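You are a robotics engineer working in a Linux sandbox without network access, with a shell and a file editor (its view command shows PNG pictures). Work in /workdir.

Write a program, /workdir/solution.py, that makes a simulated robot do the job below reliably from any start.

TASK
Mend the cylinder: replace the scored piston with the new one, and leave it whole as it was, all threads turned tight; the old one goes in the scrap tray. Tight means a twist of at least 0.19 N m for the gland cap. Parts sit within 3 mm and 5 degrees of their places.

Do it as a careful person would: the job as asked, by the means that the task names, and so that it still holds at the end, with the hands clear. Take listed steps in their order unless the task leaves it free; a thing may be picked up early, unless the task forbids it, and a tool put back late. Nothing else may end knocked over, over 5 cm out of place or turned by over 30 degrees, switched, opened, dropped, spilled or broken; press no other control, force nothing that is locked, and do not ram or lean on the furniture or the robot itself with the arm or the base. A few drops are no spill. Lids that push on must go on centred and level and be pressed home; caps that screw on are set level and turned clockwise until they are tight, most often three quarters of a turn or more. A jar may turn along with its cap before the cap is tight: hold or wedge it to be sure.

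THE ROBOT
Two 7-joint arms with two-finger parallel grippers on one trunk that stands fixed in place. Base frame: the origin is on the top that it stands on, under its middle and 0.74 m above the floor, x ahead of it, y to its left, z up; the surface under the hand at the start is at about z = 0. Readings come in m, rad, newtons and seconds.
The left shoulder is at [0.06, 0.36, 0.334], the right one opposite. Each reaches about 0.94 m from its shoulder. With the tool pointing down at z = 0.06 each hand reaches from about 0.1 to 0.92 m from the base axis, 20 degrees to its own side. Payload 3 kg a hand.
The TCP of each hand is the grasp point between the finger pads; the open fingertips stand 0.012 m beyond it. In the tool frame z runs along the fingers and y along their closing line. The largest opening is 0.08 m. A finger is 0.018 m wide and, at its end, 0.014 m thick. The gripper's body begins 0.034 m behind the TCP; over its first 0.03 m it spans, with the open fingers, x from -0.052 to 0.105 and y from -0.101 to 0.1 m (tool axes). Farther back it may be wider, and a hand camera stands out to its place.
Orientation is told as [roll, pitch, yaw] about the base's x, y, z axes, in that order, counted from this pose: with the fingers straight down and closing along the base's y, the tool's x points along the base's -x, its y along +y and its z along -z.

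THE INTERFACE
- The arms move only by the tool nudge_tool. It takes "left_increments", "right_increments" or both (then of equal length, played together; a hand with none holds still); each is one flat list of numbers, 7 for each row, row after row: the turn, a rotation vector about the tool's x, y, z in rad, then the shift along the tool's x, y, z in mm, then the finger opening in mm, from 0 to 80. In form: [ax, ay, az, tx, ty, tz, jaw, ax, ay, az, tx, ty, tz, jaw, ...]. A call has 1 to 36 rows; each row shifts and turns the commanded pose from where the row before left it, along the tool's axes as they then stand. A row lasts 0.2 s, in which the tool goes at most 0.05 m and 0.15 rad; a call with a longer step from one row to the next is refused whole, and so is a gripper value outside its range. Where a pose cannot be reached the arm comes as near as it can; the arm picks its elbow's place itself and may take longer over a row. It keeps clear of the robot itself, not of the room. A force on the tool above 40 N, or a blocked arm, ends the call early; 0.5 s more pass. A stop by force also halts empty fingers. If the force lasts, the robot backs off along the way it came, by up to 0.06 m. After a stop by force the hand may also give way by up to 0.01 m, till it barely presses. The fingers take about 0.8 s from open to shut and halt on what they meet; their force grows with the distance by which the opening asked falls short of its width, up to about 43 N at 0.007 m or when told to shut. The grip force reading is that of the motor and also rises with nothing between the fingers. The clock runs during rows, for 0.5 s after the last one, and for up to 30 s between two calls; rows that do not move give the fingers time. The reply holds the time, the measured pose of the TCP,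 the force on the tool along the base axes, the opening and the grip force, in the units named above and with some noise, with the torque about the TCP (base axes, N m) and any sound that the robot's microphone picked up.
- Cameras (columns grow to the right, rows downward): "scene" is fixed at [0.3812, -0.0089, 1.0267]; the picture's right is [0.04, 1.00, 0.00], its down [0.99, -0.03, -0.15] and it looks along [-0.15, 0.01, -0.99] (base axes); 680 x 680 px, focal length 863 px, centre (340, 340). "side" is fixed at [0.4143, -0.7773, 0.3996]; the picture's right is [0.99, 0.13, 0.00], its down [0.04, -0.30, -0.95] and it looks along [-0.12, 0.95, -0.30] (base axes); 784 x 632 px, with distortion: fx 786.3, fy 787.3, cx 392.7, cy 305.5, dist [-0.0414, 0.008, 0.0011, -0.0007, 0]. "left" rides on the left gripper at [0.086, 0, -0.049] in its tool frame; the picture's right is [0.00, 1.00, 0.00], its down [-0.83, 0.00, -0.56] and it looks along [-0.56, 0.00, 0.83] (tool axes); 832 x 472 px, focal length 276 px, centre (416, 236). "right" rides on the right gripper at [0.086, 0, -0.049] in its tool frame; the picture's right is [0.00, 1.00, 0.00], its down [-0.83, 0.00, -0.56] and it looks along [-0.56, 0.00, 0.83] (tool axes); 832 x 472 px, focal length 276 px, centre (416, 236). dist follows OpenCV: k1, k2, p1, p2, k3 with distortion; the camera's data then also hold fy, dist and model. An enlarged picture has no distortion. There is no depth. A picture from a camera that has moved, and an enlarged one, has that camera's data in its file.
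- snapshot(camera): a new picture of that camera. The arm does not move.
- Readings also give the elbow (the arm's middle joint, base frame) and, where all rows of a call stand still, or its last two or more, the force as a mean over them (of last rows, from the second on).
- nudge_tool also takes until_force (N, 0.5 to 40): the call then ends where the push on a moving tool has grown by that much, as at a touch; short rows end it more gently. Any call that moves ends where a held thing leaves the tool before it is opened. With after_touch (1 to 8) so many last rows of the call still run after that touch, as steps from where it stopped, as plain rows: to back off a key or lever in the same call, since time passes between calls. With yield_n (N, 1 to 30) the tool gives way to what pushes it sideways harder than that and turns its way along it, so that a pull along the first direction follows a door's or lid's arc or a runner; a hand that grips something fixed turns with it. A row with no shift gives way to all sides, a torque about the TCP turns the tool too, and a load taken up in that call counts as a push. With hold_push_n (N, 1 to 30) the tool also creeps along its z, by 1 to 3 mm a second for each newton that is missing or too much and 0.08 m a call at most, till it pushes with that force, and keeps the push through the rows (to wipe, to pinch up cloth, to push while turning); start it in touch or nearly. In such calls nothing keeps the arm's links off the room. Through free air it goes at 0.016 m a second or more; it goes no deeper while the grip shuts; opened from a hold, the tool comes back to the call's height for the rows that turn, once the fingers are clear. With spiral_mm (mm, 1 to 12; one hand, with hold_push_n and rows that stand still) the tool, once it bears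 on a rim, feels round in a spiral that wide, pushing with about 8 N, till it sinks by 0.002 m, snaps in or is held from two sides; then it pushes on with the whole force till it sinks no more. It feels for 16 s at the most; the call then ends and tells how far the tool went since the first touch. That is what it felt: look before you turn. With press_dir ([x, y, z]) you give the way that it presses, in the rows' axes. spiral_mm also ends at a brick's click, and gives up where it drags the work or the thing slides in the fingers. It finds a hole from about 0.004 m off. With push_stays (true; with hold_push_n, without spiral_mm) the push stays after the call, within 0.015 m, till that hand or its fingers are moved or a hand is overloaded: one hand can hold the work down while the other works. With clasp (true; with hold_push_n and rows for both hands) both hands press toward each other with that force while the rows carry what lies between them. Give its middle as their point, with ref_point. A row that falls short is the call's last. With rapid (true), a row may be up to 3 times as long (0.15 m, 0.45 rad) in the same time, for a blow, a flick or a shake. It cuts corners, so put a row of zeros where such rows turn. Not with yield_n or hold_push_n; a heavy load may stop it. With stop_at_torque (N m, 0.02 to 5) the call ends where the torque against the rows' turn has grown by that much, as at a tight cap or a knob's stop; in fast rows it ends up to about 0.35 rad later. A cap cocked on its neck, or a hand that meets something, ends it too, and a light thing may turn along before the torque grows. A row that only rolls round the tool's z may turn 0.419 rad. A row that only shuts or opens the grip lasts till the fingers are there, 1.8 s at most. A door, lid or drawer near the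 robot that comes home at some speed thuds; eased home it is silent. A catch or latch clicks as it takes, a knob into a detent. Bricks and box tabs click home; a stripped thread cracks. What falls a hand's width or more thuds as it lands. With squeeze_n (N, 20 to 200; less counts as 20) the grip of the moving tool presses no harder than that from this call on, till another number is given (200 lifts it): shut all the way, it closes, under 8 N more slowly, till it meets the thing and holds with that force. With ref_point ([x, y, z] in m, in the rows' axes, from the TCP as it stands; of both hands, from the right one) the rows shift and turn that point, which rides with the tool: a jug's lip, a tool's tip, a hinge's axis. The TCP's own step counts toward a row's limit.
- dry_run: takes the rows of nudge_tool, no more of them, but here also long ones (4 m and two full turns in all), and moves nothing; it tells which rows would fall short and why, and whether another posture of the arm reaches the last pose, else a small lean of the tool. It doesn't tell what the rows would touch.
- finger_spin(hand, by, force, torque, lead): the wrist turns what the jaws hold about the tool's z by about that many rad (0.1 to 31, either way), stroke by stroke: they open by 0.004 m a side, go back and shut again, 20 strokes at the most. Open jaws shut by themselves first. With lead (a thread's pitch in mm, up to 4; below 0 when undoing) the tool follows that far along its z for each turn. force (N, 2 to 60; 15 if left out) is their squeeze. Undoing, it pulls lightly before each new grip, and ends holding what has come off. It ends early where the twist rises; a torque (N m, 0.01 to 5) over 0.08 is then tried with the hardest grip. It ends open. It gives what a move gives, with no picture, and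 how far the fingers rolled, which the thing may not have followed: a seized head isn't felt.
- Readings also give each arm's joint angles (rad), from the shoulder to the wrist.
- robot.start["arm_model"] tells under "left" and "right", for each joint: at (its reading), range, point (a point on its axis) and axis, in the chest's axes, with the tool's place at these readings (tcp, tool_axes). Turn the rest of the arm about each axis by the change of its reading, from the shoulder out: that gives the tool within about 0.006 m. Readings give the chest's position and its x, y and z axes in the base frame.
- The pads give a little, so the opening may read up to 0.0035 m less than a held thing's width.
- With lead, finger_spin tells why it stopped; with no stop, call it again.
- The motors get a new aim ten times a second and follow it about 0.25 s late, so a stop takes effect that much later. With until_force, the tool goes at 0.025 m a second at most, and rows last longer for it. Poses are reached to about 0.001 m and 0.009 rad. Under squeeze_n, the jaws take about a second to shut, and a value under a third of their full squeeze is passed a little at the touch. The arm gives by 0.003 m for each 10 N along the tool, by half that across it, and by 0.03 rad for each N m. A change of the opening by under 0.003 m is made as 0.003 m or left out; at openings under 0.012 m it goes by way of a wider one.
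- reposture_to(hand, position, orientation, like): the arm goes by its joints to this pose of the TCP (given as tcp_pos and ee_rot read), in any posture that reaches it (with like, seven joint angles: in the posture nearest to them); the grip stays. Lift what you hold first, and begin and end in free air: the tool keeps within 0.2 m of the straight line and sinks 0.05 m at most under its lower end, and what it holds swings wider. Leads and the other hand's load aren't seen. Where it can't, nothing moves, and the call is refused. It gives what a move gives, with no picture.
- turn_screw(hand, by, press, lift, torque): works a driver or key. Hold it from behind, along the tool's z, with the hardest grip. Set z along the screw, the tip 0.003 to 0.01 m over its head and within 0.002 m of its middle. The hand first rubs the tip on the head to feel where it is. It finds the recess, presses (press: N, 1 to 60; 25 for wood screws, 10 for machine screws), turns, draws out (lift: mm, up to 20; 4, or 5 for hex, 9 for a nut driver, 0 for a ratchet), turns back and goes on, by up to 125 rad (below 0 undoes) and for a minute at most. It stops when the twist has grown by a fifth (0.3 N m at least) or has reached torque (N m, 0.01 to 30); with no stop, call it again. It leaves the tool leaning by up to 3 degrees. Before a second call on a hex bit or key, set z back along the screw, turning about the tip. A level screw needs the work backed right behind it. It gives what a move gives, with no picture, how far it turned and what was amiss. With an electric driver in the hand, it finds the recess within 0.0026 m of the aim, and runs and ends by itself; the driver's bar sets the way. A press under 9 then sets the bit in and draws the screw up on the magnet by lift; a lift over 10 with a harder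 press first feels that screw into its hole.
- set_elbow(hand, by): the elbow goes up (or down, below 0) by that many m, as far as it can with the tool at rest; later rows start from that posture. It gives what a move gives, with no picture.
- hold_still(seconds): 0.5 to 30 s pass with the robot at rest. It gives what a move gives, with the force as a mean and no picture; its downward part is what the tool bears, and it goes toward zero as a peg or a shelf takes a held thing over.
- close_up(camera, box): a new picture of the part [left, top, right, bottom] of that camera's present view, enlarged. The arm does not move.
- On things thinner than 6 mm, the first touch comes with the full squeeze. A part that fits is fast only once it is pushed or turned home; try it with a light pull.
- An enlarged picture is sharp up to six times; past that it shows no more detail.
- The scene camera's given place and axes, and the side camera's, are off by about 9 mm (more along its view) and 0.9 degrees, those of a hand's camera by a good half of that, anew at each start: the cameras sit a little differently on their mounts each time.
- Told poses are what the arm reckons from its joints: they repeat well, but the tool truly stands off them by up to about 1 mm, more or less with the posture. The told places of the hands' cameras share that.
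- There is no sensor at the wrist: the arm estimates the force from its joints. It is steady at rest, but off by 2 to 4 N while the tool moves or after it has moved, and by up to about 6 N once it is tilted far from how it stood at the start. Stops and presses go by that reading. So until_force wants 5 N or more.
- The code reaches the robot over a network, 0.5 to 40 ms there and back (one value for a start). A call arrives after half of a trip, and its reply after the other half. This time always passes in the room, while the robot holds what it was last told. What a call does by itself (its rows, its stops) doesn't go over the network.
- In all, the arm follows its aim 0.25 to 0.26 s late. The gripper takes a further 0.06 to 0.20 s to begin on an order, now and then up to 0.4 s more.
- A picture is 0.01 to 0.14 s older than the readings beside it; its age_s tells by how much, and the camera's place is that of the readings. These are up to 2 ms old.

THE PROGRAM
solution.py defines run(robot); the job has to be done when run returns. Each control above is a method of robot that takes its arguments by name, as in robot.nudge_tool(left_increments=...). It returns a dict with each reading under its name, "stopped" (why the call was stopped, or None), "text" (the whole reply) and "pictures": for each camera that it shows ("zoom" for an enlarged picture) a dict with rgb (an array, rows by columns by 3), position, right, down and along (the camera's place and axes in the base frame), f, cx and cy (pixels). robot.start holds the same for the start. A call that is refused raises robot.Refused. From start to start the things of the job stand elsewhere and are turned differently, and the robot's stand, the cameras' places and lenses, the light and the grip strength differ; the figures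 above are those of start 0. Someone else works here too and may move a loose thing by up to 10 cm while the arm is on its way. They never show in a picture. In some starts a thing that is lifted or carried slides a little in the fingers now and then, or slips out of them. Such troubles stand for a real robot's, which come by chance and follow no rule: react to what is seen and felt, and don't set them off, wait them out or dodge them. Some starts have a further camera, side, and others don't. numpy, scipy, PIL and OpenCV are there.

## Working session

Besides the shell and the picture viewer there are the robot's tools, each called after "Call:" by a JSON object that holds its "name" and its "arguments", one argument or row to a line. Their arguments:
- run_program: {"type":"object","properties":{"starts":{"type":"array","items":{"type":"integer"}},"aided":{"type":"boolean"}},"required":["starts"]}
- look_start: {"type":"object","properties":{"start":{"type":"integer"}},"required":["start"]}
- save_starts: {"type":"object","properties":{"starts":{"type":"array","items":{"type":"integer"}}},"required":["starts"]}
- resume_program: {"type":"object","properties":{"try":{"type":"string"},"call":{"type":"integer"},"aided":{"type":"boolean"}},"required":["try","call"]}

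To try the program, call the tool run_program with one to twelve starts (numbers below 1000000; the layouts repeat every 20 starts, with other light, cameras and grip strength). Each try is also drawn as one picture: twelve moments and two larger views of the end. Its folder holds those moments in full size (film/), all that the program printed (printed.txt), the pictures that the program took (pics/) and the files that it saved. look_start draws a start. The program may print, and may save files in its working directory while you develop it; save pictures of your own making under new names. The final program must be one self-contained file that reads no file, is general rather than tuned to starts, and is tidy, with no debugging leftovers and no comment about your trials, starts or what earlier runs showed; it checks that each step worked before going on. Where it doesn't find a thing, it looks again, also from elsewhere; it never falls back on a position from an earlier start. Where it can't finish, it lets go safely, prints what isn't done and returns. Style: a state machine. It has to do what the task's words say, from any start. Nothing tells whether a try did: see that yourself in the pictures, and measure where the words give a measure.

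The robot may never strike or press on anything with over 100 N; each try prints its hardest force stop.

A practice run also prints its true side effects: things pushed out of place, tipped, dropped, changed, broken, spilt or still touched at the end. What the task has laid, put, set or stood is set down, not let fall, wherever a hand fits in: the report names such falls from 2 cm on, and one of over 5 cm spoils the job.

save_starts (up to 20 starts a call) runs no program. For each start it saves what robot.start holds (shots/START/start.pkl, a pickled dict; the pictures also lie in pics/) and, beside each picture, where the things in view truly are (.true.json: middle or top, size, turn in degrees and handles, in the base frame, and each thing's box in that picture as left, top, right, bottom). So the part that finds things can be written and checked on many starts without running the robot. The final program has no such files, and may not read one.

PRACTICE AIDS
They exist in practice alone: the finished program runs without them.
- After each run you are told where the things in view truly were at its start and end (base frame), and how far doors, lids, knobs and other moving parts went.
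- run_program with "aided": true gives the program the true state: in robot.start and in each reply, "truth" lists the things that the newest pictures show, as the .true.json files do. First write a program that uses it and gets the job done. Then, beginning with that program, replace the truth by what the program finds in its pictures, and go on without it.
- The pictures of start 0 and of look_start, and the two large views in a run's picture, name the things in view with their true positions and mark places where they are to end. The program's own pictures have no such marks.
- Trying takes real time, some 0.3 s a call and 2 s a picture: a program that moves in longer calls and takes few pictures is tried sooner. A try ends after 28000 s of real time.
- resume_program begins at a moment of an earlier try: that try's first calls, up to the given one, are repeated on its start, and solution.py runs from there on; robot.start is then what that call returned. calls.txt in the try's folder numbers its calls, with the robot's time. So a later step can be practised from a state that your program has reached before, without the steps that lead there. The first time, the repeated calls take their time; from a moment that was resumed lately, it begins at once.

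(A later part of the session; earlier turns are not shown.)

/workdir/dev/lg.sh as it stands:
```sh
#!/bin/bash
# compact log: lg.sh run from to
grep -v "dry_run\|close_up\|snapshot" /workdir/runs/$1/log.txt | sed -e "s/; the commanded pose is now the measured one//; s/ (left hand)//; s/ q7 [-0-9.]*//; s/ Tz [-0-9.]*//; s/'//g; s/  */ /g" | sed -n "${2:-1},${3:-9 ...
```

Call:
{"name": "run_program", "arguments": {
  "starts": [505,525,514,534,507,509,503,512,518,508,504,501],
  "aided": true
}}

```text
start 505: the program ran to its end; ended at 495 s after 286 calls; force stops 1, the hardest at 40 N; side effects: cc gland was dropped, not set down; cc piston was dropped, not set down; cc piston old was dropped, not set down; picture: runs/036_start505/film.png
truly, at the start (base frame, m): new piston middle [0.34, -0.274, 0.047], turned -86.0 degrees; gland cap middle [0.235, -0.1, 0.087], turned -90.0 degrees; scored piston middle [0.235, -0.1, 0.073], turned -90.0 degrees; scrap tray top [0.27, 0.12, 0.004], turned -90.0 degrees; leaflet middle [0.54, -0.179, 0.133], turned -99.0 degrees
truly, at the end (base frame, m): new piston middle [0.235, -0.1, 0.073], turned 57.0 degrees; gland cap middle [0.235, -0.1, 0.087], turned -104.0 degrees; scored piston middle [0.263, 0.121, 0.018], turned 0.0 degrees; scrap tray top [0.27, 0.12, 0.004], turned -90.0 degrees; scrap tray middle [0.27, 0.12, 0.018], turned -90.0 degrees; leaflet middle [0.54, -0.179, 0.133], turned -99.0 degrees
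PUT_DOWN: the hand has no way to get there with the gland cap
SCRAP: the held thing left the tool (injected)
INSERT: the held thing left the tool (injected)
SEAT: the held thing left the tool (injected)
TIGHTEN: stopped in row 1 (left hand): the force on the tool passed its limit at 40 N (the readings are from after the stop); the commanded pose is now the measured one
The cap is down and bears a twist of 0.81 N m.
Done: the new piston is in, the cap is tight and the scored piston is in the scrap tray.
prep asse meas asse unsc POST reco asse put_ asse take scra DROP reco asse take scra asse take inse DROP reco asse take put_ asse take put_ asse take inse asse take seat DROP reco asse take seat tigh tw0.30 reco asse tigh tw0.21 tw0.81 asse calls 286 t 494.4

start 525: the program ran to its end; ended at 214 s after 122 calls; force stops 0; side effects: cc piston old was dropped, not set down; picture: runs/036_start525/film.png
truly, at the start (base frame, m): new piston middle [0.34, -0.274, 0.047], turned -86.0 degrees; gland cap middle [0.235, -0.1, 0.087], turned -90.0 degrees; scored piston middle [0.235, -0.1, 0.073], turned -90.0 degrees; scrap tray top [0.27, 0.12, 0.004], turned -90.0 degrees; leaflet middle [0.54, -0.179, 0.133], turned -99.0 degrees
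truly, at the end (base frame, m): new piston middle [0.235, -0.1, 0.073], turned -86.0 degrees; gland cap middle [0.235, -0.1, 0.087], turned -103.0 degrees; scored piston middle [0.262, 0.166, 0.035], turned -86.0 degrees; scrap tray top [0.269, 0.11, 0.004], turned -89.0 degrees; scrap tray middle [0.269, 0.11, 0.018], turned -89.0 degrees; leaflet middle [0.54, -0.179, 0.133], turned -99.0 degrees
SCRAP: the held thing left the tool (injected)
The cap is down and bears a twist of 0.56 N m.
Done: the new piston is in, the cap is tight and the scored piston is in the scrap tray.
prep asse meas asse unsc put_ asse take scra DROP reco asse take inse asse take seat tigh tw0.56 asse calls 122 t 213.1

start 514: the program ran to its end; ended at 1045 s after 630 calls; force stops 0; side effects: none; picture: runs/036_start514/film.png
truly, at the start (base frame, m): new piston middle [0.249, -0.195, 0.047], turned 17.0 degrees; gland cap middle [0.235, -0.1, 0.087], turned -90.0 degrees; scored piston middle [0.235, -0.1, 0.073], turned -90.0 degrees; scrap tray top [0.27, 0.12, 0.004], turned -90.0 degrees; leaflet middle [0.521, -0.02, 0.133], turned -83.0 degrees
truly, at the end (base frame, m): new piston middle [0.235, -0.1, 0.073], turned 16.0 degrees; gland cap middle [0.235, -0.1, 0.087], turned -43.0 degrees; scored piston middle [0.291, 0.149, 0.051], turned -81.0 degrees; scrap tray top [0.273, 0.146, 0.004], turned -91.0 degrees; leaflet middle [0.521, -0.02, 0.133], turned -83.0 degrees; scrap tray middle [0.273, 0.146, 0.018], turned -91.0 degrees
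PUT_DOWN: the hand has no way to get there with the gland cap
SCRAP: the held thing left the tool (injected)
TAKE: the scored piston is not where it was
TAKE: the scored piston is not where it was
TAKE: the scored piston is not where it was
TAKE: the scored piston is not where it was
TAKE: the scored piston is not where it was
TAKE: the scored piston is not where it was
TAKE: the scored piston does not stay still
TAKE: the scored piston is not where it was
TAKE: the scored piston is not where it was
TAKE: the held thing left the tool (injected)
TAKE: the gland cap is not where it was
SEAT: the held thing left the tool (injected)
The cap is down and bears a twist of 0.59 N m.
Done: the new piston is in, the cap is tight and the scored piston is in the scrap tray.
prep asse meas asse unsc POST reco asse put_ asse take scra DROP reco asse take reco asse take reco asse take reco asse take reco asse take reco asse take reco asse take reco asse take reco asse take reco asse take scra asse take DROP reco asse take inse asse take reco asse take seat DROP reco asse take seat tigh tw0.59 asse calls 630 t 1044.6

start 534: the program ran to its end; ended at 258 s after 153 calls; force stops 0; side effects: cc piston old was dropped, not set down; picture: runs/036_start534/film.png
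truly, at the start (base frame, m): new piston middle [0.249, -0.195, 0.047], turned 17.0 degrees; gland cap middle [0.235, -0.1, 0.087], turned -90.0 degrees; scored piston middle [0.235, -0.1, 0.073], turned -90.0 degrees; scrap tray top [0.27, 0.12, 0.004], turned -90.0 degrees; leaflet middle [0.521, -0.02, 0.133], turned -83.0 degrees; scrap tray middle [0.27, 0.12, 0.018], turned -90.0 degrees
truly, at the end (base frame, m): new piston middle [0.235, -0.1, 0.073], turned 16.0 degrees; gland cap middle [0.235, -0.1, 0.087], turned -71.0 degrees; scored piston middle [0.255, 0.131, 0.018], turned 134.0 degrees; scrap tray top [0.27, 0.121, 0.004], turned -90.0 degrees; leaflet middle [0.521, -0.02, 0.133], turned -83.0 degrees; scrap tray middle [0.27, 0.121, 0.018], turned -90.0 degrees
PUT_DOWN: the hand has no way to get there with the gland cap
SCRAP: the held thing left the tool (injected)
SEAT: the held thing left the tool (injected)
The cap is down and bears a twist of 0.54 N m.
Done: the new piston is in, the cap is tight and the scored piston is in the scrap tray.
prep asse meas asse unsc POST reco asse put_ asse take scra DROP reco asse take inse asse take seat DROP reco asse take seat tigh tw0.00 tw0.34 tw0.54 asse calls 153 t 256.9

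start 507: the program ran to its end; ended at 656 s after 617 calls; force stops 0; side effects: none; picture: runs/036_start507/film.png
truly, at the start (base frame, m): new piston middle [0.313, -0.177, 0.047], turned 158.0 degrees; gland cap middle [0.335, -0.05, 0.087], turned -90.0 degrees; scored piston middle [0.335, -0.05, 0.073], turned -90.0 degrees; scrap tray top [0.37, 0.17, 0.004], turned -90.0 degrees; leaflet middle [0.644, 0.017, 0.133], turned -92.0 degrees; scrap tray middle [0.37, 0.17, 0.018], turned -90.0 degrees
truly, at the end (base frame, m): new piston middle [0.335, -0.05, 0.073], turned -79.0 degrees; gland cap middle [0.074, 0.009, 0.013], turned -82.0 degrees; scored piston middle [0.371, 0.174, 0.018], turned 85.0 degrees; scrap tray top [0.37, 0.17, 0.004], turned -90.0 degrees; leaflet middle [0.644, 0.017, 0.133], turned -92.0 degrees; scrap tray middle [0.37, 0.17, 0.018], turned -90.0 degrees
W: the fingers met something on their way to the cap
PUT_DOWN: the hand has no way to get there with the gland cap
TAKE: the held thing left the tool (injected)
TAKE: the held thing left the tool (injected)
TAKE: stopped in row 5 (left hand): the held thing left the tool; the commanded pose is now the measured one
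TAKE: stopped in row 4 (left hand): the held thing left the tool; the commanded pose is now the measured one
TAKE: stopped in row 6 (left hand): the held thing left the tool; the commanded pose is now the measured one
TAKE: the hand has no way to get there with the gland cap
TAKE: the hand has no way to get there with the gland cap
TAKE: the hand has no way to get there with the gland cap
TAKE: the hand has no way to get there with the gland cap
TAKE: the hand has no way to get there with the gland cap
TAKE: the hand has no way to get there with the gland cap
TAKE: the hand has no way to get there with the gland cap
TAKE: the hand has no way to get there with the gland cap
TAKE: the hand has no way to get there with the gland cap
TAKE: the hand has no way to get there with the gland cap
TAKE: the hand has no way to get there with the gland cap
TAKE: the hand has no way to get there with the gland cap
TAKE: the hand has no way to get there with the gland cap
TAKE: the hand has no way to get there with the gland cap
TAKE: the hand has no way to get there with the gland cap
TAKE: the hand has no way to get there with the gland cap
TAKE: the hand has no way to get there with the gland cap
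TAKE: the hand has no way to get there with the gland cap
TAKE: the hand has no way to get there with the gland cap
TAKE: the hand has no way to get there with the gland cap
TAKE: the hand has no way to get there with the gland cap
TAKE: the hand has no way to get there with the gland cap
TAKE: the hand has no way to get there with the gland cap
Not finished: the cap has not been put back and tightened.
prep asse meas asse unsc reco asse unsc POST reco asse put_ asse take DROP reco asse take scra asse take DROP reco asse take reco asse take put_ asse take put_ asse take reco asse take inse asse take reco asse take reco asse take reco asse take reco asse take reco asse take reco asse take reco asse take reco asse take reco asse take reco asse take reco asse take reco asse take reco asse take reco asse take reco asse take reco asse take reco asse take reco asse take reco asse take reco asse take reco asse take reco asse take reco asse take reco reco calls 617 t 656.1

start 509: the program ran to its end; ended at 682 s after 326 calls; force stops 0; side effects: cc gland was dropped, not set down; cc piston old was dropped, not set down; cc piston was dropped, not set down; picture: runs/036_start509/film.png
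truly, at the start (base frame, m): new piston middle [0.363, -0.161, 0.047], turned 96.0 degrees; gland cap middle [0.335, -0.05, 0.087], turned -90.0 degrees; scored piston middle [0.335, -0.05, 0.073], turned -90.0 degrees; scrap tray top [0.37, 0.17, 0.004], turned -90.0 degrees; leaflet middle [0.593, -0.168, 0.133], turned -93.0 degrees; scrap tray middle [0.37, 0.17, 0.018], turned -90.0 degrees
truly, at the end (base frame, m): new piston middle [0.335, -0.05, 0.073], turned 84.0 degrees; gland cap middle [0.335, -0.05, 0.087], turned 123.0 degrees; scored piston middle [0.368, 0.176, 0.051], turned 178.0 degrees; scrap tray top [0.37, 0.172, 0.004], turned -90.0 degrees; scrap tray middle [0.37, 0.172, 0.018], turned -90.0 degrees; leaflet middle [0.593, -0.168, 0.133], turned -93.0 degrees
PUT_DOWN: the held thing left the tool (injected)
SCRAP: the held thing left the tool (injected)
INSERT: the held thing left the tool (injected)
ASSESS: the arm fell short
The cap is down and bears a twist of 0.68 N m.
Done: the new piston is in, the cap is tight and the scored piston is in the scrap tray.
prep asse meas asse unsc put_ DROP reco asse take scra DROP reco asse take scra asse take inse DROP reco asse take put_ asse unta asse take inse asse take put_ asse take put_ asse take seat tigh tw0.68 asse calls 326 t 681.6

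start 503: the program ran to its end; ended at 276 s after 158 calls; force stops 0; side effects: none; picture: runs/036_start503/film.png
truly, at the start (base frame, m): new piston middle [0.276, -0.196, 0.047], turned 123.0 degrees; gland cap middle [0.335, -0.05, 0.087], turned -90.0 degrees; scored piston middle [0.335, -0.05, 0.073], turned -90.0 degrees; scrap tray top [0.37, 0.17, 0.004], turned -90.0 degrees; leaflet middle [0.594, -0.019, 0.133], turned -75.0 degrees; scrap tray middle [0.37, 0.17, 0.018], turned -90.0 degrees
truly, at the end (base frame, m): new piston middle [0.335, -0.05, 0.073], turned 124.0 degrees; gland cap middle [0.335, -0.05, 0.087], turned 169.0 degrees; scored piston middle [0.374, 0.173, 0.051], turned -90.0 degrees; scrap tray top [0.37, 0.17, 0.004], turned -90.0 degrees; leaflet middle [0.594, -0.019, 0.133], turned -75.0 degrees; scrap tray middle [0.37, 0.17, 0.018], turned -90.0 degrees
PUT_DOWN: the hand has no way to get there with the gland cap
SEAT: the held thing left the tool (injected)
The cap is down and bears a twist of 0.38 N m.
Done: the new piston is in, the cap is tight and the scored piston is in the scrap tray.
prep asse meas asse unsc POST reco asse put_ asse take scra asse take inse asse take seat DROP reco asse take seat tigh tw0.00 tw0.06 tw0.38 asse calls 158 t 275.3

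start 512: the program ran to its end; ended at 300 s after 171 calls; force stops 0; side effects: none; picture: runs/036_start512/film.png
truly, at the start (base frame, m): new piston middle [0.446, -0.182, 0.047], turned 90.0 degrees; gland cap middle [0.335, -0.05, 0.087], turned -90.0 degrees; scored piston middle [0.335, -0.05, 0.073], turned -90.0 degrees; scrap tray top [0.37, 0.17, 0.004], turned -90.0 degrees; leaflet middle [0.631, -0.156, 0.133], turned -97.0 degrees; scrap tray middle [0.37, 0.17, 0.018], turned -90.0 degrees
truly, at the end (base frame, m): new piston middle [0.335, -0.05, 0.073], turned 90.0 degrees; gland cap middle [0.335, -0.05, 0.087], turned 54.0 degrees; scored piston middle [0.377, 0.205, 0.018], turned -92.0 degrees; scrap tray top [0.375, 0.204, 0.004], turned -96.0 degrees; scrap tray middle [0.375, 0.204, 0.018], turned -96.0 degrees; leaflet middle [0.631, -0.156, 0.133], turned -97.0 degrees
SCRAP: the held thing left the tool (injected)
TAKE: the gland cap is not where it was
The cap is down and bears a twist of 1.00 N m.
Done: the new piston is in, the cap is tight and the scored piston is in the scrap tray.
prep asse meas asse unsc POST asse take scra DROP reco asse take scra asse take inse asse take reco asse take seat tigh tw0.26 tw1.00 asse calls 171 t 300.0

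start 518: the program ran to its end; ended at 715 s after 397 calls; force stops 0; side effects: none; picture: runs/036_start518/film.png
truly, at the start (base frame, m): new piston middle [0.449, -0.025, 0.047], turned -172.0 degrees; gland cap middle [0.335, 0.0, 0.087], turned -90.0 degrees; scored piston middle [0.335, 0.0, 0.073], turned -90.0 degrees; scrap tray top [0.37, 0.22, 0.004], turned -90.0 degrees; leaflet middle [0.609, -0.077, 0.133], turned -87.0 degrees; scrap tray middle [0.37, 0.22, 0.018], turned -90.0 degrees
truly, at the end (base frame, m): new piston middle [0.335, 0.0, 0.073], turned 157.0 degrees; gland cap middle [0.335, 0.0, 0.087], turned 122.0 degrees; scored piston middle [0.371, 0.222, 0.051], turned -89.0 degrees; scrap tray top [0.37, 0.22, 0.004], turned -90.0 degrees; leaflet middle [0.61, -0.077, 0.133], turned -87.0 degrees; scrap tray middle [0.37, 0.22, 0.018], turned -90.0 degrees
PUT_DOWN: the held thing left the tool (injected)
TAKE: the held thing left the tool (injected)
TAKE: the held thing left the tool (injected)
TAKE: stopped in row 7 (left hand): the held thing left the tool; the commanded pose is now the measured one
TAKE: the gland cap is not where it was
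The cap is down and bears a twist of 0.88 N m.
Done: the new piston is in, the cap is tight and the scored piston is in the scrap tray.
prep asse meas asse unsc put_ DROP reco asse take DROP reco asse take scra asse take DROP reco asse take put_ asse take put_ asse take reco asse take inse asse take reco asse take put_ asse take put_ asse take seat tigh tw0.29 tw0.88 asse calls 397 t 714.4

start 508: the program ran to its end; ended at 267 s after 151 calls; force stops 0; side effects: none; picture: runs/036_start508/film.png
truly, at the start (base frame, m): new piston middle [0.373, -0.07, 0.047], turned 2.0 degrees; gland cap middle [0.285, 0.05, 0.087], turned -90.0 degrees; scored piston middle [0.285, 0.05, 0.073], turned -90.0 degrees; scrap tray top [0.32, 0.27, 0.004], turned -90.0 degrees; leaflet middle [0.556, 0.114, 0.133], turned -90.0 degrees; scrap tray middle [0.32, 0.27, 0.018], turned -90.0 degrees
truly, at the end (base frame, m): new piston middle [0.285, 0.05, 0.073], turned 3.0 degrees; gland cap middle [0.285, 0.05, 0.087], turned -33.0 degrees; scored piston middle [0.339, 0.235, 0.051], turned -111.0 degrees; scrap tray top [0.32, 0.27, 0.004], turned -90.0 degrees; leaflet middle [0.556, 0.114, 0.133], turned -90.0 degrees
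PUT_DOWN: the held thing left the tool (injected)
SCRAP: the held thing left the tool (injected)
The cap is down and bears a twist of 0.77 N m.
Done: the new piston is in, the cap is tight and the scored piston is in the scrap tray.
prep asse meas asse unsc put_ DROP reco asse take scra DROP reco asse take scra asse take inse asse take seat tigh tw0.29 tw0.14 tw0.77 asse calls 151 t 266.3

start 504: the program ran to its end; ended at 325 s after 250 calls; force stops 0; side effects: none; picture: runs/036_start504/film.png
truly, at the start (base frame, m): new piston middle [0.174, -0.254, 0.047], turned -82.0 degrees; gland cap middle [0.285, -0.1, 0.087], turned -90.0 degrees; scored piston middle [0.285, -0.1, 0.073], turned -90.0 degrees; scrap tray top [0.32, 0.12, 0.004], turned -90.0 degrees; leaflet middle [0.555, -0.104, 0.133], turned -77.0 degrees; scrap tray middle [0.32, 0.12, 0.018], turned -90.0 degrees
truly, at the end (base frame, m): new piston middle [0.285, -0.1, 0.073], turned -79.0 degrees; gland cap middle [0.285, -0.1, 0.087], turned -78.0 degrees; scored piston middle [0.324, 0.125, 0.018], turned 179.0 degrees; scrap tray top [0.32, 0.12, 0.004], turned -90.0 degrees; leaflet middle [0.555, -0.104, 0.133], turned -77.0 degrees; scrap tray middle [0.32, 0.12, 0.018], turned -90.0 degrees
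PUT_DOWN: the hand has no way to get there with the gland cap
SCRAP: the held thing left the tool (injected)
TAKE: stopped in row 4 (left hand): the held thing left the tool; the commanded pose is now the measured one
The cap is down and bears a twist of 0.52 N m.
Done: the new piston is in, the cap is tight and the scored piston is in the scrap tray.
prep asse meas asse unsc POST reco asse put_ asse take scra DROP reco asse take take scra asse take reco asse take inse asse take seat tigh tw0.03 tw0.28 tw0.52 asse calls 250 t 324.3

start 501: the program ran to its end; ended at 476 s after 1506 calls; force stops 0; side effects: none; picture: runs/036_start501/film.png
truly, at the start (base frame, m): new piston middle [0.256, -0.097, 0.047], turned 63.0 degrees; gland cap middle [0.335, 0.0, 0.087], turned -90.0 degrees; scored piston middle [0.335, 0.0, 0.073], turned -90.0 degrees; scrap tray top [0.37, 0.22, 0.004], turned -90.0 degrees; leaflet middle [0.623, -0.053, 0.133], turned -101.0 degrees; scrap tray middle [0.37, 0.22, 0.018], turned -90.0 degrees
truly, at the end (base frame, m): new piston middle [0.335, 0.0, 0.073], turned 63.0 degrees; gland cap middle [0.207, -0.003, 0.013], turned -10.0 degrees; scored piston middle [0.368, 0.22, 0.051], turned -90.0 degrees; scrap tray top [0.37, 0.22, 0.004], turned -90.0 degrees; scrap tray middle [0.37, 0.22, 0.018], turned -90.0 degrees; leaflet middle [0.623, -0.053, 0.133], turned -101.0 degrees
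 the tool; the commanded pose is now the measured one
PUT_DOWN: the held thing left the tool (injected)
TAKE: the held thing left the tool (injected)
PUT_DOWN: the hand has no way to get there with the gland cap
PUT_DOWN: the hand has no way to get there with the gland cap
PUT_DOWN: the hand has no way to get there with the gland cap
PUT_DOWN: the hand has no way to get there with the gland cap
PUT_DOWN: the hand has no way to get there with the gland cap
PUT_DOWN: the hand has no way to get there with the gland cap
PUT_DOWN: the hand has no way to get there with the gland cap
PUT_DOWN: the hand has no way to get there with the gland cap
PUT_DOWN: the hand has no way to get there with the gland cap
PUT_DOWN: the hand has no way to get there with the gland cap
PUT_DOWN: the hand has no way to get there with the gland cap
PUT_DOWN: the hand has no way to get there with the gland cap
PUT_DOWN: the hand has no way to get there with the gland cap
PUT_DOWN: the hand has no way to get there with the gland cap
PUT_DOWN: the hand has no way to get there with the gland cap
PUT_DOWN: the hand has no way to get there with the gland cap
PUT_DOWN: the hand has no way to get there with the gland cap
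PUT_DOWN: the hand has no way to get there with the gland cap
PUT_DOWN: the hand has no way to get there with the gland cap
PUT_DOWN: the hand has no way to get there with the gland cap
PUT_DOWN: the hand has no way to get there with the gland cap
PUT_DOWN: the hand has no way to get there with the gland cap
PUT_DOWN: the hand has no way to get there with the gland cap
PUT_DOWN: the hand has no way to get there with the gland cap
PUT_DOWN: the hand has no way to get there with the gland cap
PUT_DOWN: the hand has no way to get there with the gland cap
PUT_DOWN: the hand has no way to get there with the gland cap
While stopping: the hand has no way to get there with the gland cap
Not finished: the cap has not been put back and tightened.
prep asse meas asse unsc reco asse unsc put_ DROP reco asse take DROP reco asse take scra asse take inse asse take put_ reco asse put_ reco asse put_ reco asse put_ reco asse put_ reco asse put_ reco asse put_ reco asse put_ reco asse put_ reco asse put_ reco asse put_ reco asse put_ reco asse put_ reco asse put_ reco asse put_ reco asse put_ reco asse put_ reco asse put_ reco asse put_ reco asse put_ reco asse put_ reco asse put_ reco asse put_ reco asse put_ reco asse put_ reco asse put_ reco asse put_ reco put_ reco rele calls 1506 t 475.6
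```

```bash
cd /workdir; tail -4 /tmp/bash_jobs.1000/690d78a1aa46/stdout; dev/lg.sh 036_start507 1 40 230; echo ...; grep -a "!!! gland" runs/036_start507/log.txt | cut -c1-170
```

```text
base scored piston 127 >.5 99 >.7 64 >.5 & tilt ok 87 mean 0.685
base new piston 83 >.5 61 >.7 60 >.5 & tilt ok 60 mean 0.634
base gland cap 60 >.5 60 >.7 60 >.5 & tilt ok 53 mean 0.918
sec/case 4.078607039981418
chaos plan {gland cap: 10, scored piston: 6, new piston: 4} late cap True
== prepare wanted None cpu 0.5
1 r t 3.4 [0.4504, -0.5996, 0.3994] [0.002, 0.0, -0.499] F [-2.8, -0.9, 0.0] op 0.0799 0.0 
== assess wanted None cpu 0.5
2 l t 6.3 [0.2994, -0.0299, 0.3594] [-0.002, 0.177, -0.002] F [0.9, 3.7, 0.3] op 0.0799 0.1 
== measure wanted None cpu 1.4
5 l t 9.3 [0.3388, -0.0425, 0.1477] [-0.002, 0.0, -0.002] F [1.1, 2.9, -0.8] op 0.0799 0.1 
6 l t 10.9 [0.3395, -0.0423, 0.1476] [-0.003, 0.0, -1.229] F [-0.3, 2.0, -1.2] op 0.0799 0.1 
 cap_on_cylinder foot [ 0.3393 -0.0485 0.0795] axis [0. 0. 1.] tilt 0 score 0.92 
9 l t 13.8 [0.339, -0.0419, 0.1471] [0.0, 0.0, 1.911] F [-0.8, 1.3, -0.7] op 0.0799 0.0 
 cap_on_cylinder foot [ 0.3308 -0.0491 0.0797] axis [0. 0. 1.] tilt 0 score 0.93 
 cap_on_cylinder foot [ 0.3352 -0.0492 0.0747] axis [0. 0. 1.] tilt 0 score 0.93 
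== assess wanted None cpu 2.9
14 l t 22.5 [0.2999, -0.0301, 0.3601] [0.004, 0.18, 0.004] F [1.6, 2.3, -2.7] op 0.0799 0.1 
 cap_on_cylinder foot [ 0.3361 -0.0492 0.0712] axis [0. 0. 1.] tilt 0 score 0.90 
 fit_level new piston foot [ 0.3125 -0.1768 0. ] axis [0. 0. 1.] tilt 0 score 0.77 centre [ 0.3125 -0.1768 0.047 ]
== unscrew wanted None cpu 3.5
18 l t 25.2 [0.3349, -0.0485, 0.1474] [-0.002, 0.003, 0.002] F [-2.0, 0.1, 0.5] op 0.0799 0.1 
 cap_on_cylinder foot [ 0.3345 -0.0487 0.0756] axis [0. 0. 1.] tilt 0 score 0.94 
21 l t 29.1 [0.3349, -0.0483, 0.1467] [0.002, 0.001, 2.6] F [-2.7, 0.1, -2.3] op 0.0701 0.1 
22 l {until_force: 7.0} t 32.1 [0.3347, -0.0485, 0.1168] [0.002, 0.001, 2.6] F [-1.4, 3.1, 0.9] op 0.0701 0.0 stopped in row 12: TOUCH 
 XXX Trouble(the fingers met something on their way to the cap)
== recover wanted None cpu 4.0
23 l t 32.8 [0.3348, -0.0485, 0.1168] [0.002, 0.001, 2.6] F [-1.3, 3.1, 0.8] op 0.0701 0.1 
24 l t 33.8 [0.3343, -0.0489, 0.1475] [0.002, 0.001, 2.599] F [-1.8, 1.1, -2.2] op 0.0701 0.2 
== assess wanted None cpu 4.0
25 l t 40.7 [0.3, -0.0307, 0.3606] [0.002, 0.18, 0.0] F [-0.9, 2.1, -1.2] op 0.0799 0.1 
 cap_on_cylinder foot [ 0.3356 -0.0492 0.0718] axis [0. 0. 1.] tilt 0 score 0.90 
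 fit_level new piston foot [ 0.3123 -0.1767 0. ] axis [0. 0. 1.] tilt 0 score 0.77 centre [ 0.3123 -0.1767 0.047 ]
== unscrew wanted None cpu 4.6
29 l t 43.6 [0.3353, -0.0488, 0.147] [0.003, 0.004, -0.004] F [-3.5, 0.8, 0.9] op 0.0799 0.1 
 cap_on_cylinder foot [ 0.3344 -0.0488 0.0758] axis [0. 0. 1.] tilt 0 score 0.94 
32 l t 47.7 [0.3346, -0.0489, 0.147] [-0.002, 0.0, 2.155] F [-1.0, 1.4, 0.7] op 0.0701 0.0 
33 l {until_force: 7.0} t 53.0 [0.3347, -0.0486, 0.0916] [-0.002, 0.0, 2.155] F [-2.6, 1.6, 0.4] op 0.0701 0.1 
34 l {squeeze_n: 200} t 55.4 [0.3349, -0.0485, 0.0907] [0.0, -0.002, 2.155] F [-1.1, 1.2, 0.3] op 0.0533 24.7 
35 l t 58.5 [0.3361, -0.0488, 0.0918] [-0.002, 0.002, 0.97] F [7.3, 2.5, -4.8] op 0.0533 25.1 
36 l t 63.0 [0.3347, -0.0486, 0.0928] [-0.002, -0.003, 2.153] F [-3.5, 1.8, -0.6] op 0.0653 0.0 
37 l {squeeze_n: 200} t 65.2 [0.3346, -0.0484, 0.0916] [-0.002, -0.003, 2.153] F [-3.0, 0.3, -2.2] op 0.0533 25.2 
38 l t 68.4 [0.3362, -0.0485, 0.0931] [-0.002, 0.002, 0.969] F [9.1, -0.5, -7.3] op 0.0533 25.0 
39 l t 73.1 [0.3348, -0.0482, 0.0932] [0.003, 0.0, 2.154] F [-1.5, 2.1, 1.0] op 0.0655 0.0 
...
   !!! gland cap world [ 0.333 -0.05   0.147] -> [ 0.299 -0.03   0.356] rel [0.002 0.    0.004] -> [ 0.001 -0.001  0.004] tilt 10 yaw -57.0
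   !!! gland cap world [ 0.299 -0.03   0.356] -> [ 0.219 -0.041  0.147] rel [ 0.001 -0.001  0.004] -> [ 0.001 -0.001  0.004] tilt 0 yaw -57.0
   !!! gland cap world [ 0.219 -0.04   0.013] -> [0.096 0.003 0.03 ] rel [ 0.001 -0.     0.003] -> [0.124 0.043 0.086] tilt 58 yaw -93.0
   !!! gland cap world [0.096 0.003 0.03 ] -> [0.074 0.009 0.013] rel [0.124 0.043 0.086] -> [0.146 0.049 0.103] tilt 0 yaw -82.0
```

```bash
cd /workdir; dev/lg.sh 036_start501 1 45 230 | grep -v "fit_"; echo ...; grep -an "^== put_down" runs/036_start501/log.txt | head -4; grep -a "!!! gland" runs/036_start501/log.txt | cut -c1-170
```

```text
chaos plan {gland cap: 13, scored piston: 4} late cap False
== prepare wanted None cpu 0.4
1 r t 3.3 [0.4505, -0.5997, 0.3998] [0.002, -0.001, -0.496] F [-1.3, -0.7, 0.1] op 0.0799 0.1 
== assess wanted None cpu 0.4
2 l t 5.8 [0.2999, -0.0302, 0.3599] [-0.002, 0.18, -0.003] F [-0.4, 1.0, 0.1] op 0.0799 0.0 
== measure wanted None cpu 1.0
5 l t 8.6 [0.343, 0.0042, 0.1468] [-0.002, 0.0, 0.002] F [0.1, 0.1, 1.3] op 0.0799 0.0 
6 l t 9.9 [0.3432, 0.004, 0.1468] [-0.003, 0.0, -1.133] F [-0.1, 0.6, 1.2] op 0.0799 0.0 
 cap_on_cylinder foot [ 0.3412 -0.0063 0.0686] axis [0. 0. 1.] tilt 0 score 0.94 
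9 l t 12.8 [0.3429, 0.0037, 0.1466] [0.0, 0.003, 2.007] F [-0.6, -0.2, 0.5] op 0.0799 0.0 
 cap_on_cylinder foot [0.3281 0.0081 0.0689] axis [0. 0. 1.] tilt 0 score 0.94 
 cap_on_cylinder foot [0.3343 0.0018 0.0728] axis [0. 0. 1.] tilt 0 score 0.94 
== assess wanted None cpu 2.4
14 l t 21.1 [0.2998, -0.0292, 0.3603] [0.0, 0.178, 0.0] F [-0.9, 0.5, 0.8] op 0.0799 0.1 
 cap_on_cylinder foot [0.3358 0.0015 0.0696] axis [0. 0. 1.] tilt 0 score 0.90 
...
271:== put_down wanted None cpu 33.3
883:== put_down wanted gland cap cpu 134.7
936:== put_down wanted gland cap cpu 136.3
987:== put_down wanted gland cap cpu 137.8
   !!! gland cap world [0.335 0.    0.098] -> [0.335 0.    0.092] rel [ 0.001 -0.     0.004] -> [ 0.001 -0.001  0.06 ] tilt 0 yaw 1.0
   !!! gland cap world [ 0.335 -0.002  0.147] -> [ 0.454 -0.179  0.013] rel [ 0.002 -0.001  0.003] -> [-0.068 -0.097  0.138] tilt 180 yaw 101.0
   !!! gland cap world [ 0.454 -0.178  0.148] -> [ 0.297 -0.03   0.354] rel [0.001 0.    0.005] -> [ 0.001 -0.     0.005] tilt 144 yaw 99.0
   !!! gland cap world [ 0.296 -0.03   0.092] -> [ 0.207 -0.003  0.013] rel [0.001 0.    0.005] -> [0.066 0.027 0.149] tilt 0 yaw -10.0
```

```bash
cd /workdir; ls; ls dev; ls runs | tail -30; wc -l dev/p*.py; cat build.sh
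```

```text
build.sh
dev
pics
runs
shots
solution.py
start0
cal.pkl
chaos.py
chaos2.py
chaos_perch.py
chaos_skew.py
chroma.py
clean_028.py
clean_029.py
dbg.py
dbgrun.py
e1.py
e2.py
e3.py
e4.py
e5.py
e6.py
e7.py
e8.py
final.py
lg.sh
lib0.py
lib1.py
lib2.py
mock.py
mont.py
p1_head.py
p2_motion.py
p3_room.py
p4_sight.py
p5_parts.py
p6_things.py
p7_job.py
show.py
t1.py
t2.py
t3.py
t4.py
t5.py
t6.py
tight.py
v1
v2
v3
v4
v5
v6
vm.py
vt.py
031_start319
032_start314
033_start4001
033_start4002
033_start4003
033_start4005
033_start4006
033_start4007
033_start4009
033_start4010
033_start4011
033_start4018
033_start4024
033_start4034
034_start4003
034_start4005
034_start4007
035_start4005
036_start501
036_start503
036_start504
036_start505
036_start507
036_start508
036_start509
036_start512
036_start514
036_start518
036_start525
036_start534
   58 dev/p1_head.py
  188 dev/p2_motion.py
   56 dev/p3_room.py
  101 dev/p4_sight.py
  134 dev/p5_parts.py
  215 dev/p6_things.py
  700 dev/p7_job.py
 1452 total
#!/bin/bash
cd /workdir
cat dev/p1_head.py dev/p2_motion.py dev/p3_room.py dev/p4_sight.py dev/p5_parts.py dev/p6_things.py dev/p7_job.py > dev/final.py
if [ "$1" = dev ]; then cat dev/final.py dev/dbg.py dev/dbgrun.py ${2:+dev/$2} > solution.py; else cp dev/final.py solution.py; fi
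python3 -c "import ast;ast.parse(open('solution.py').read())" && python3 -c "import solution" && echo built
```

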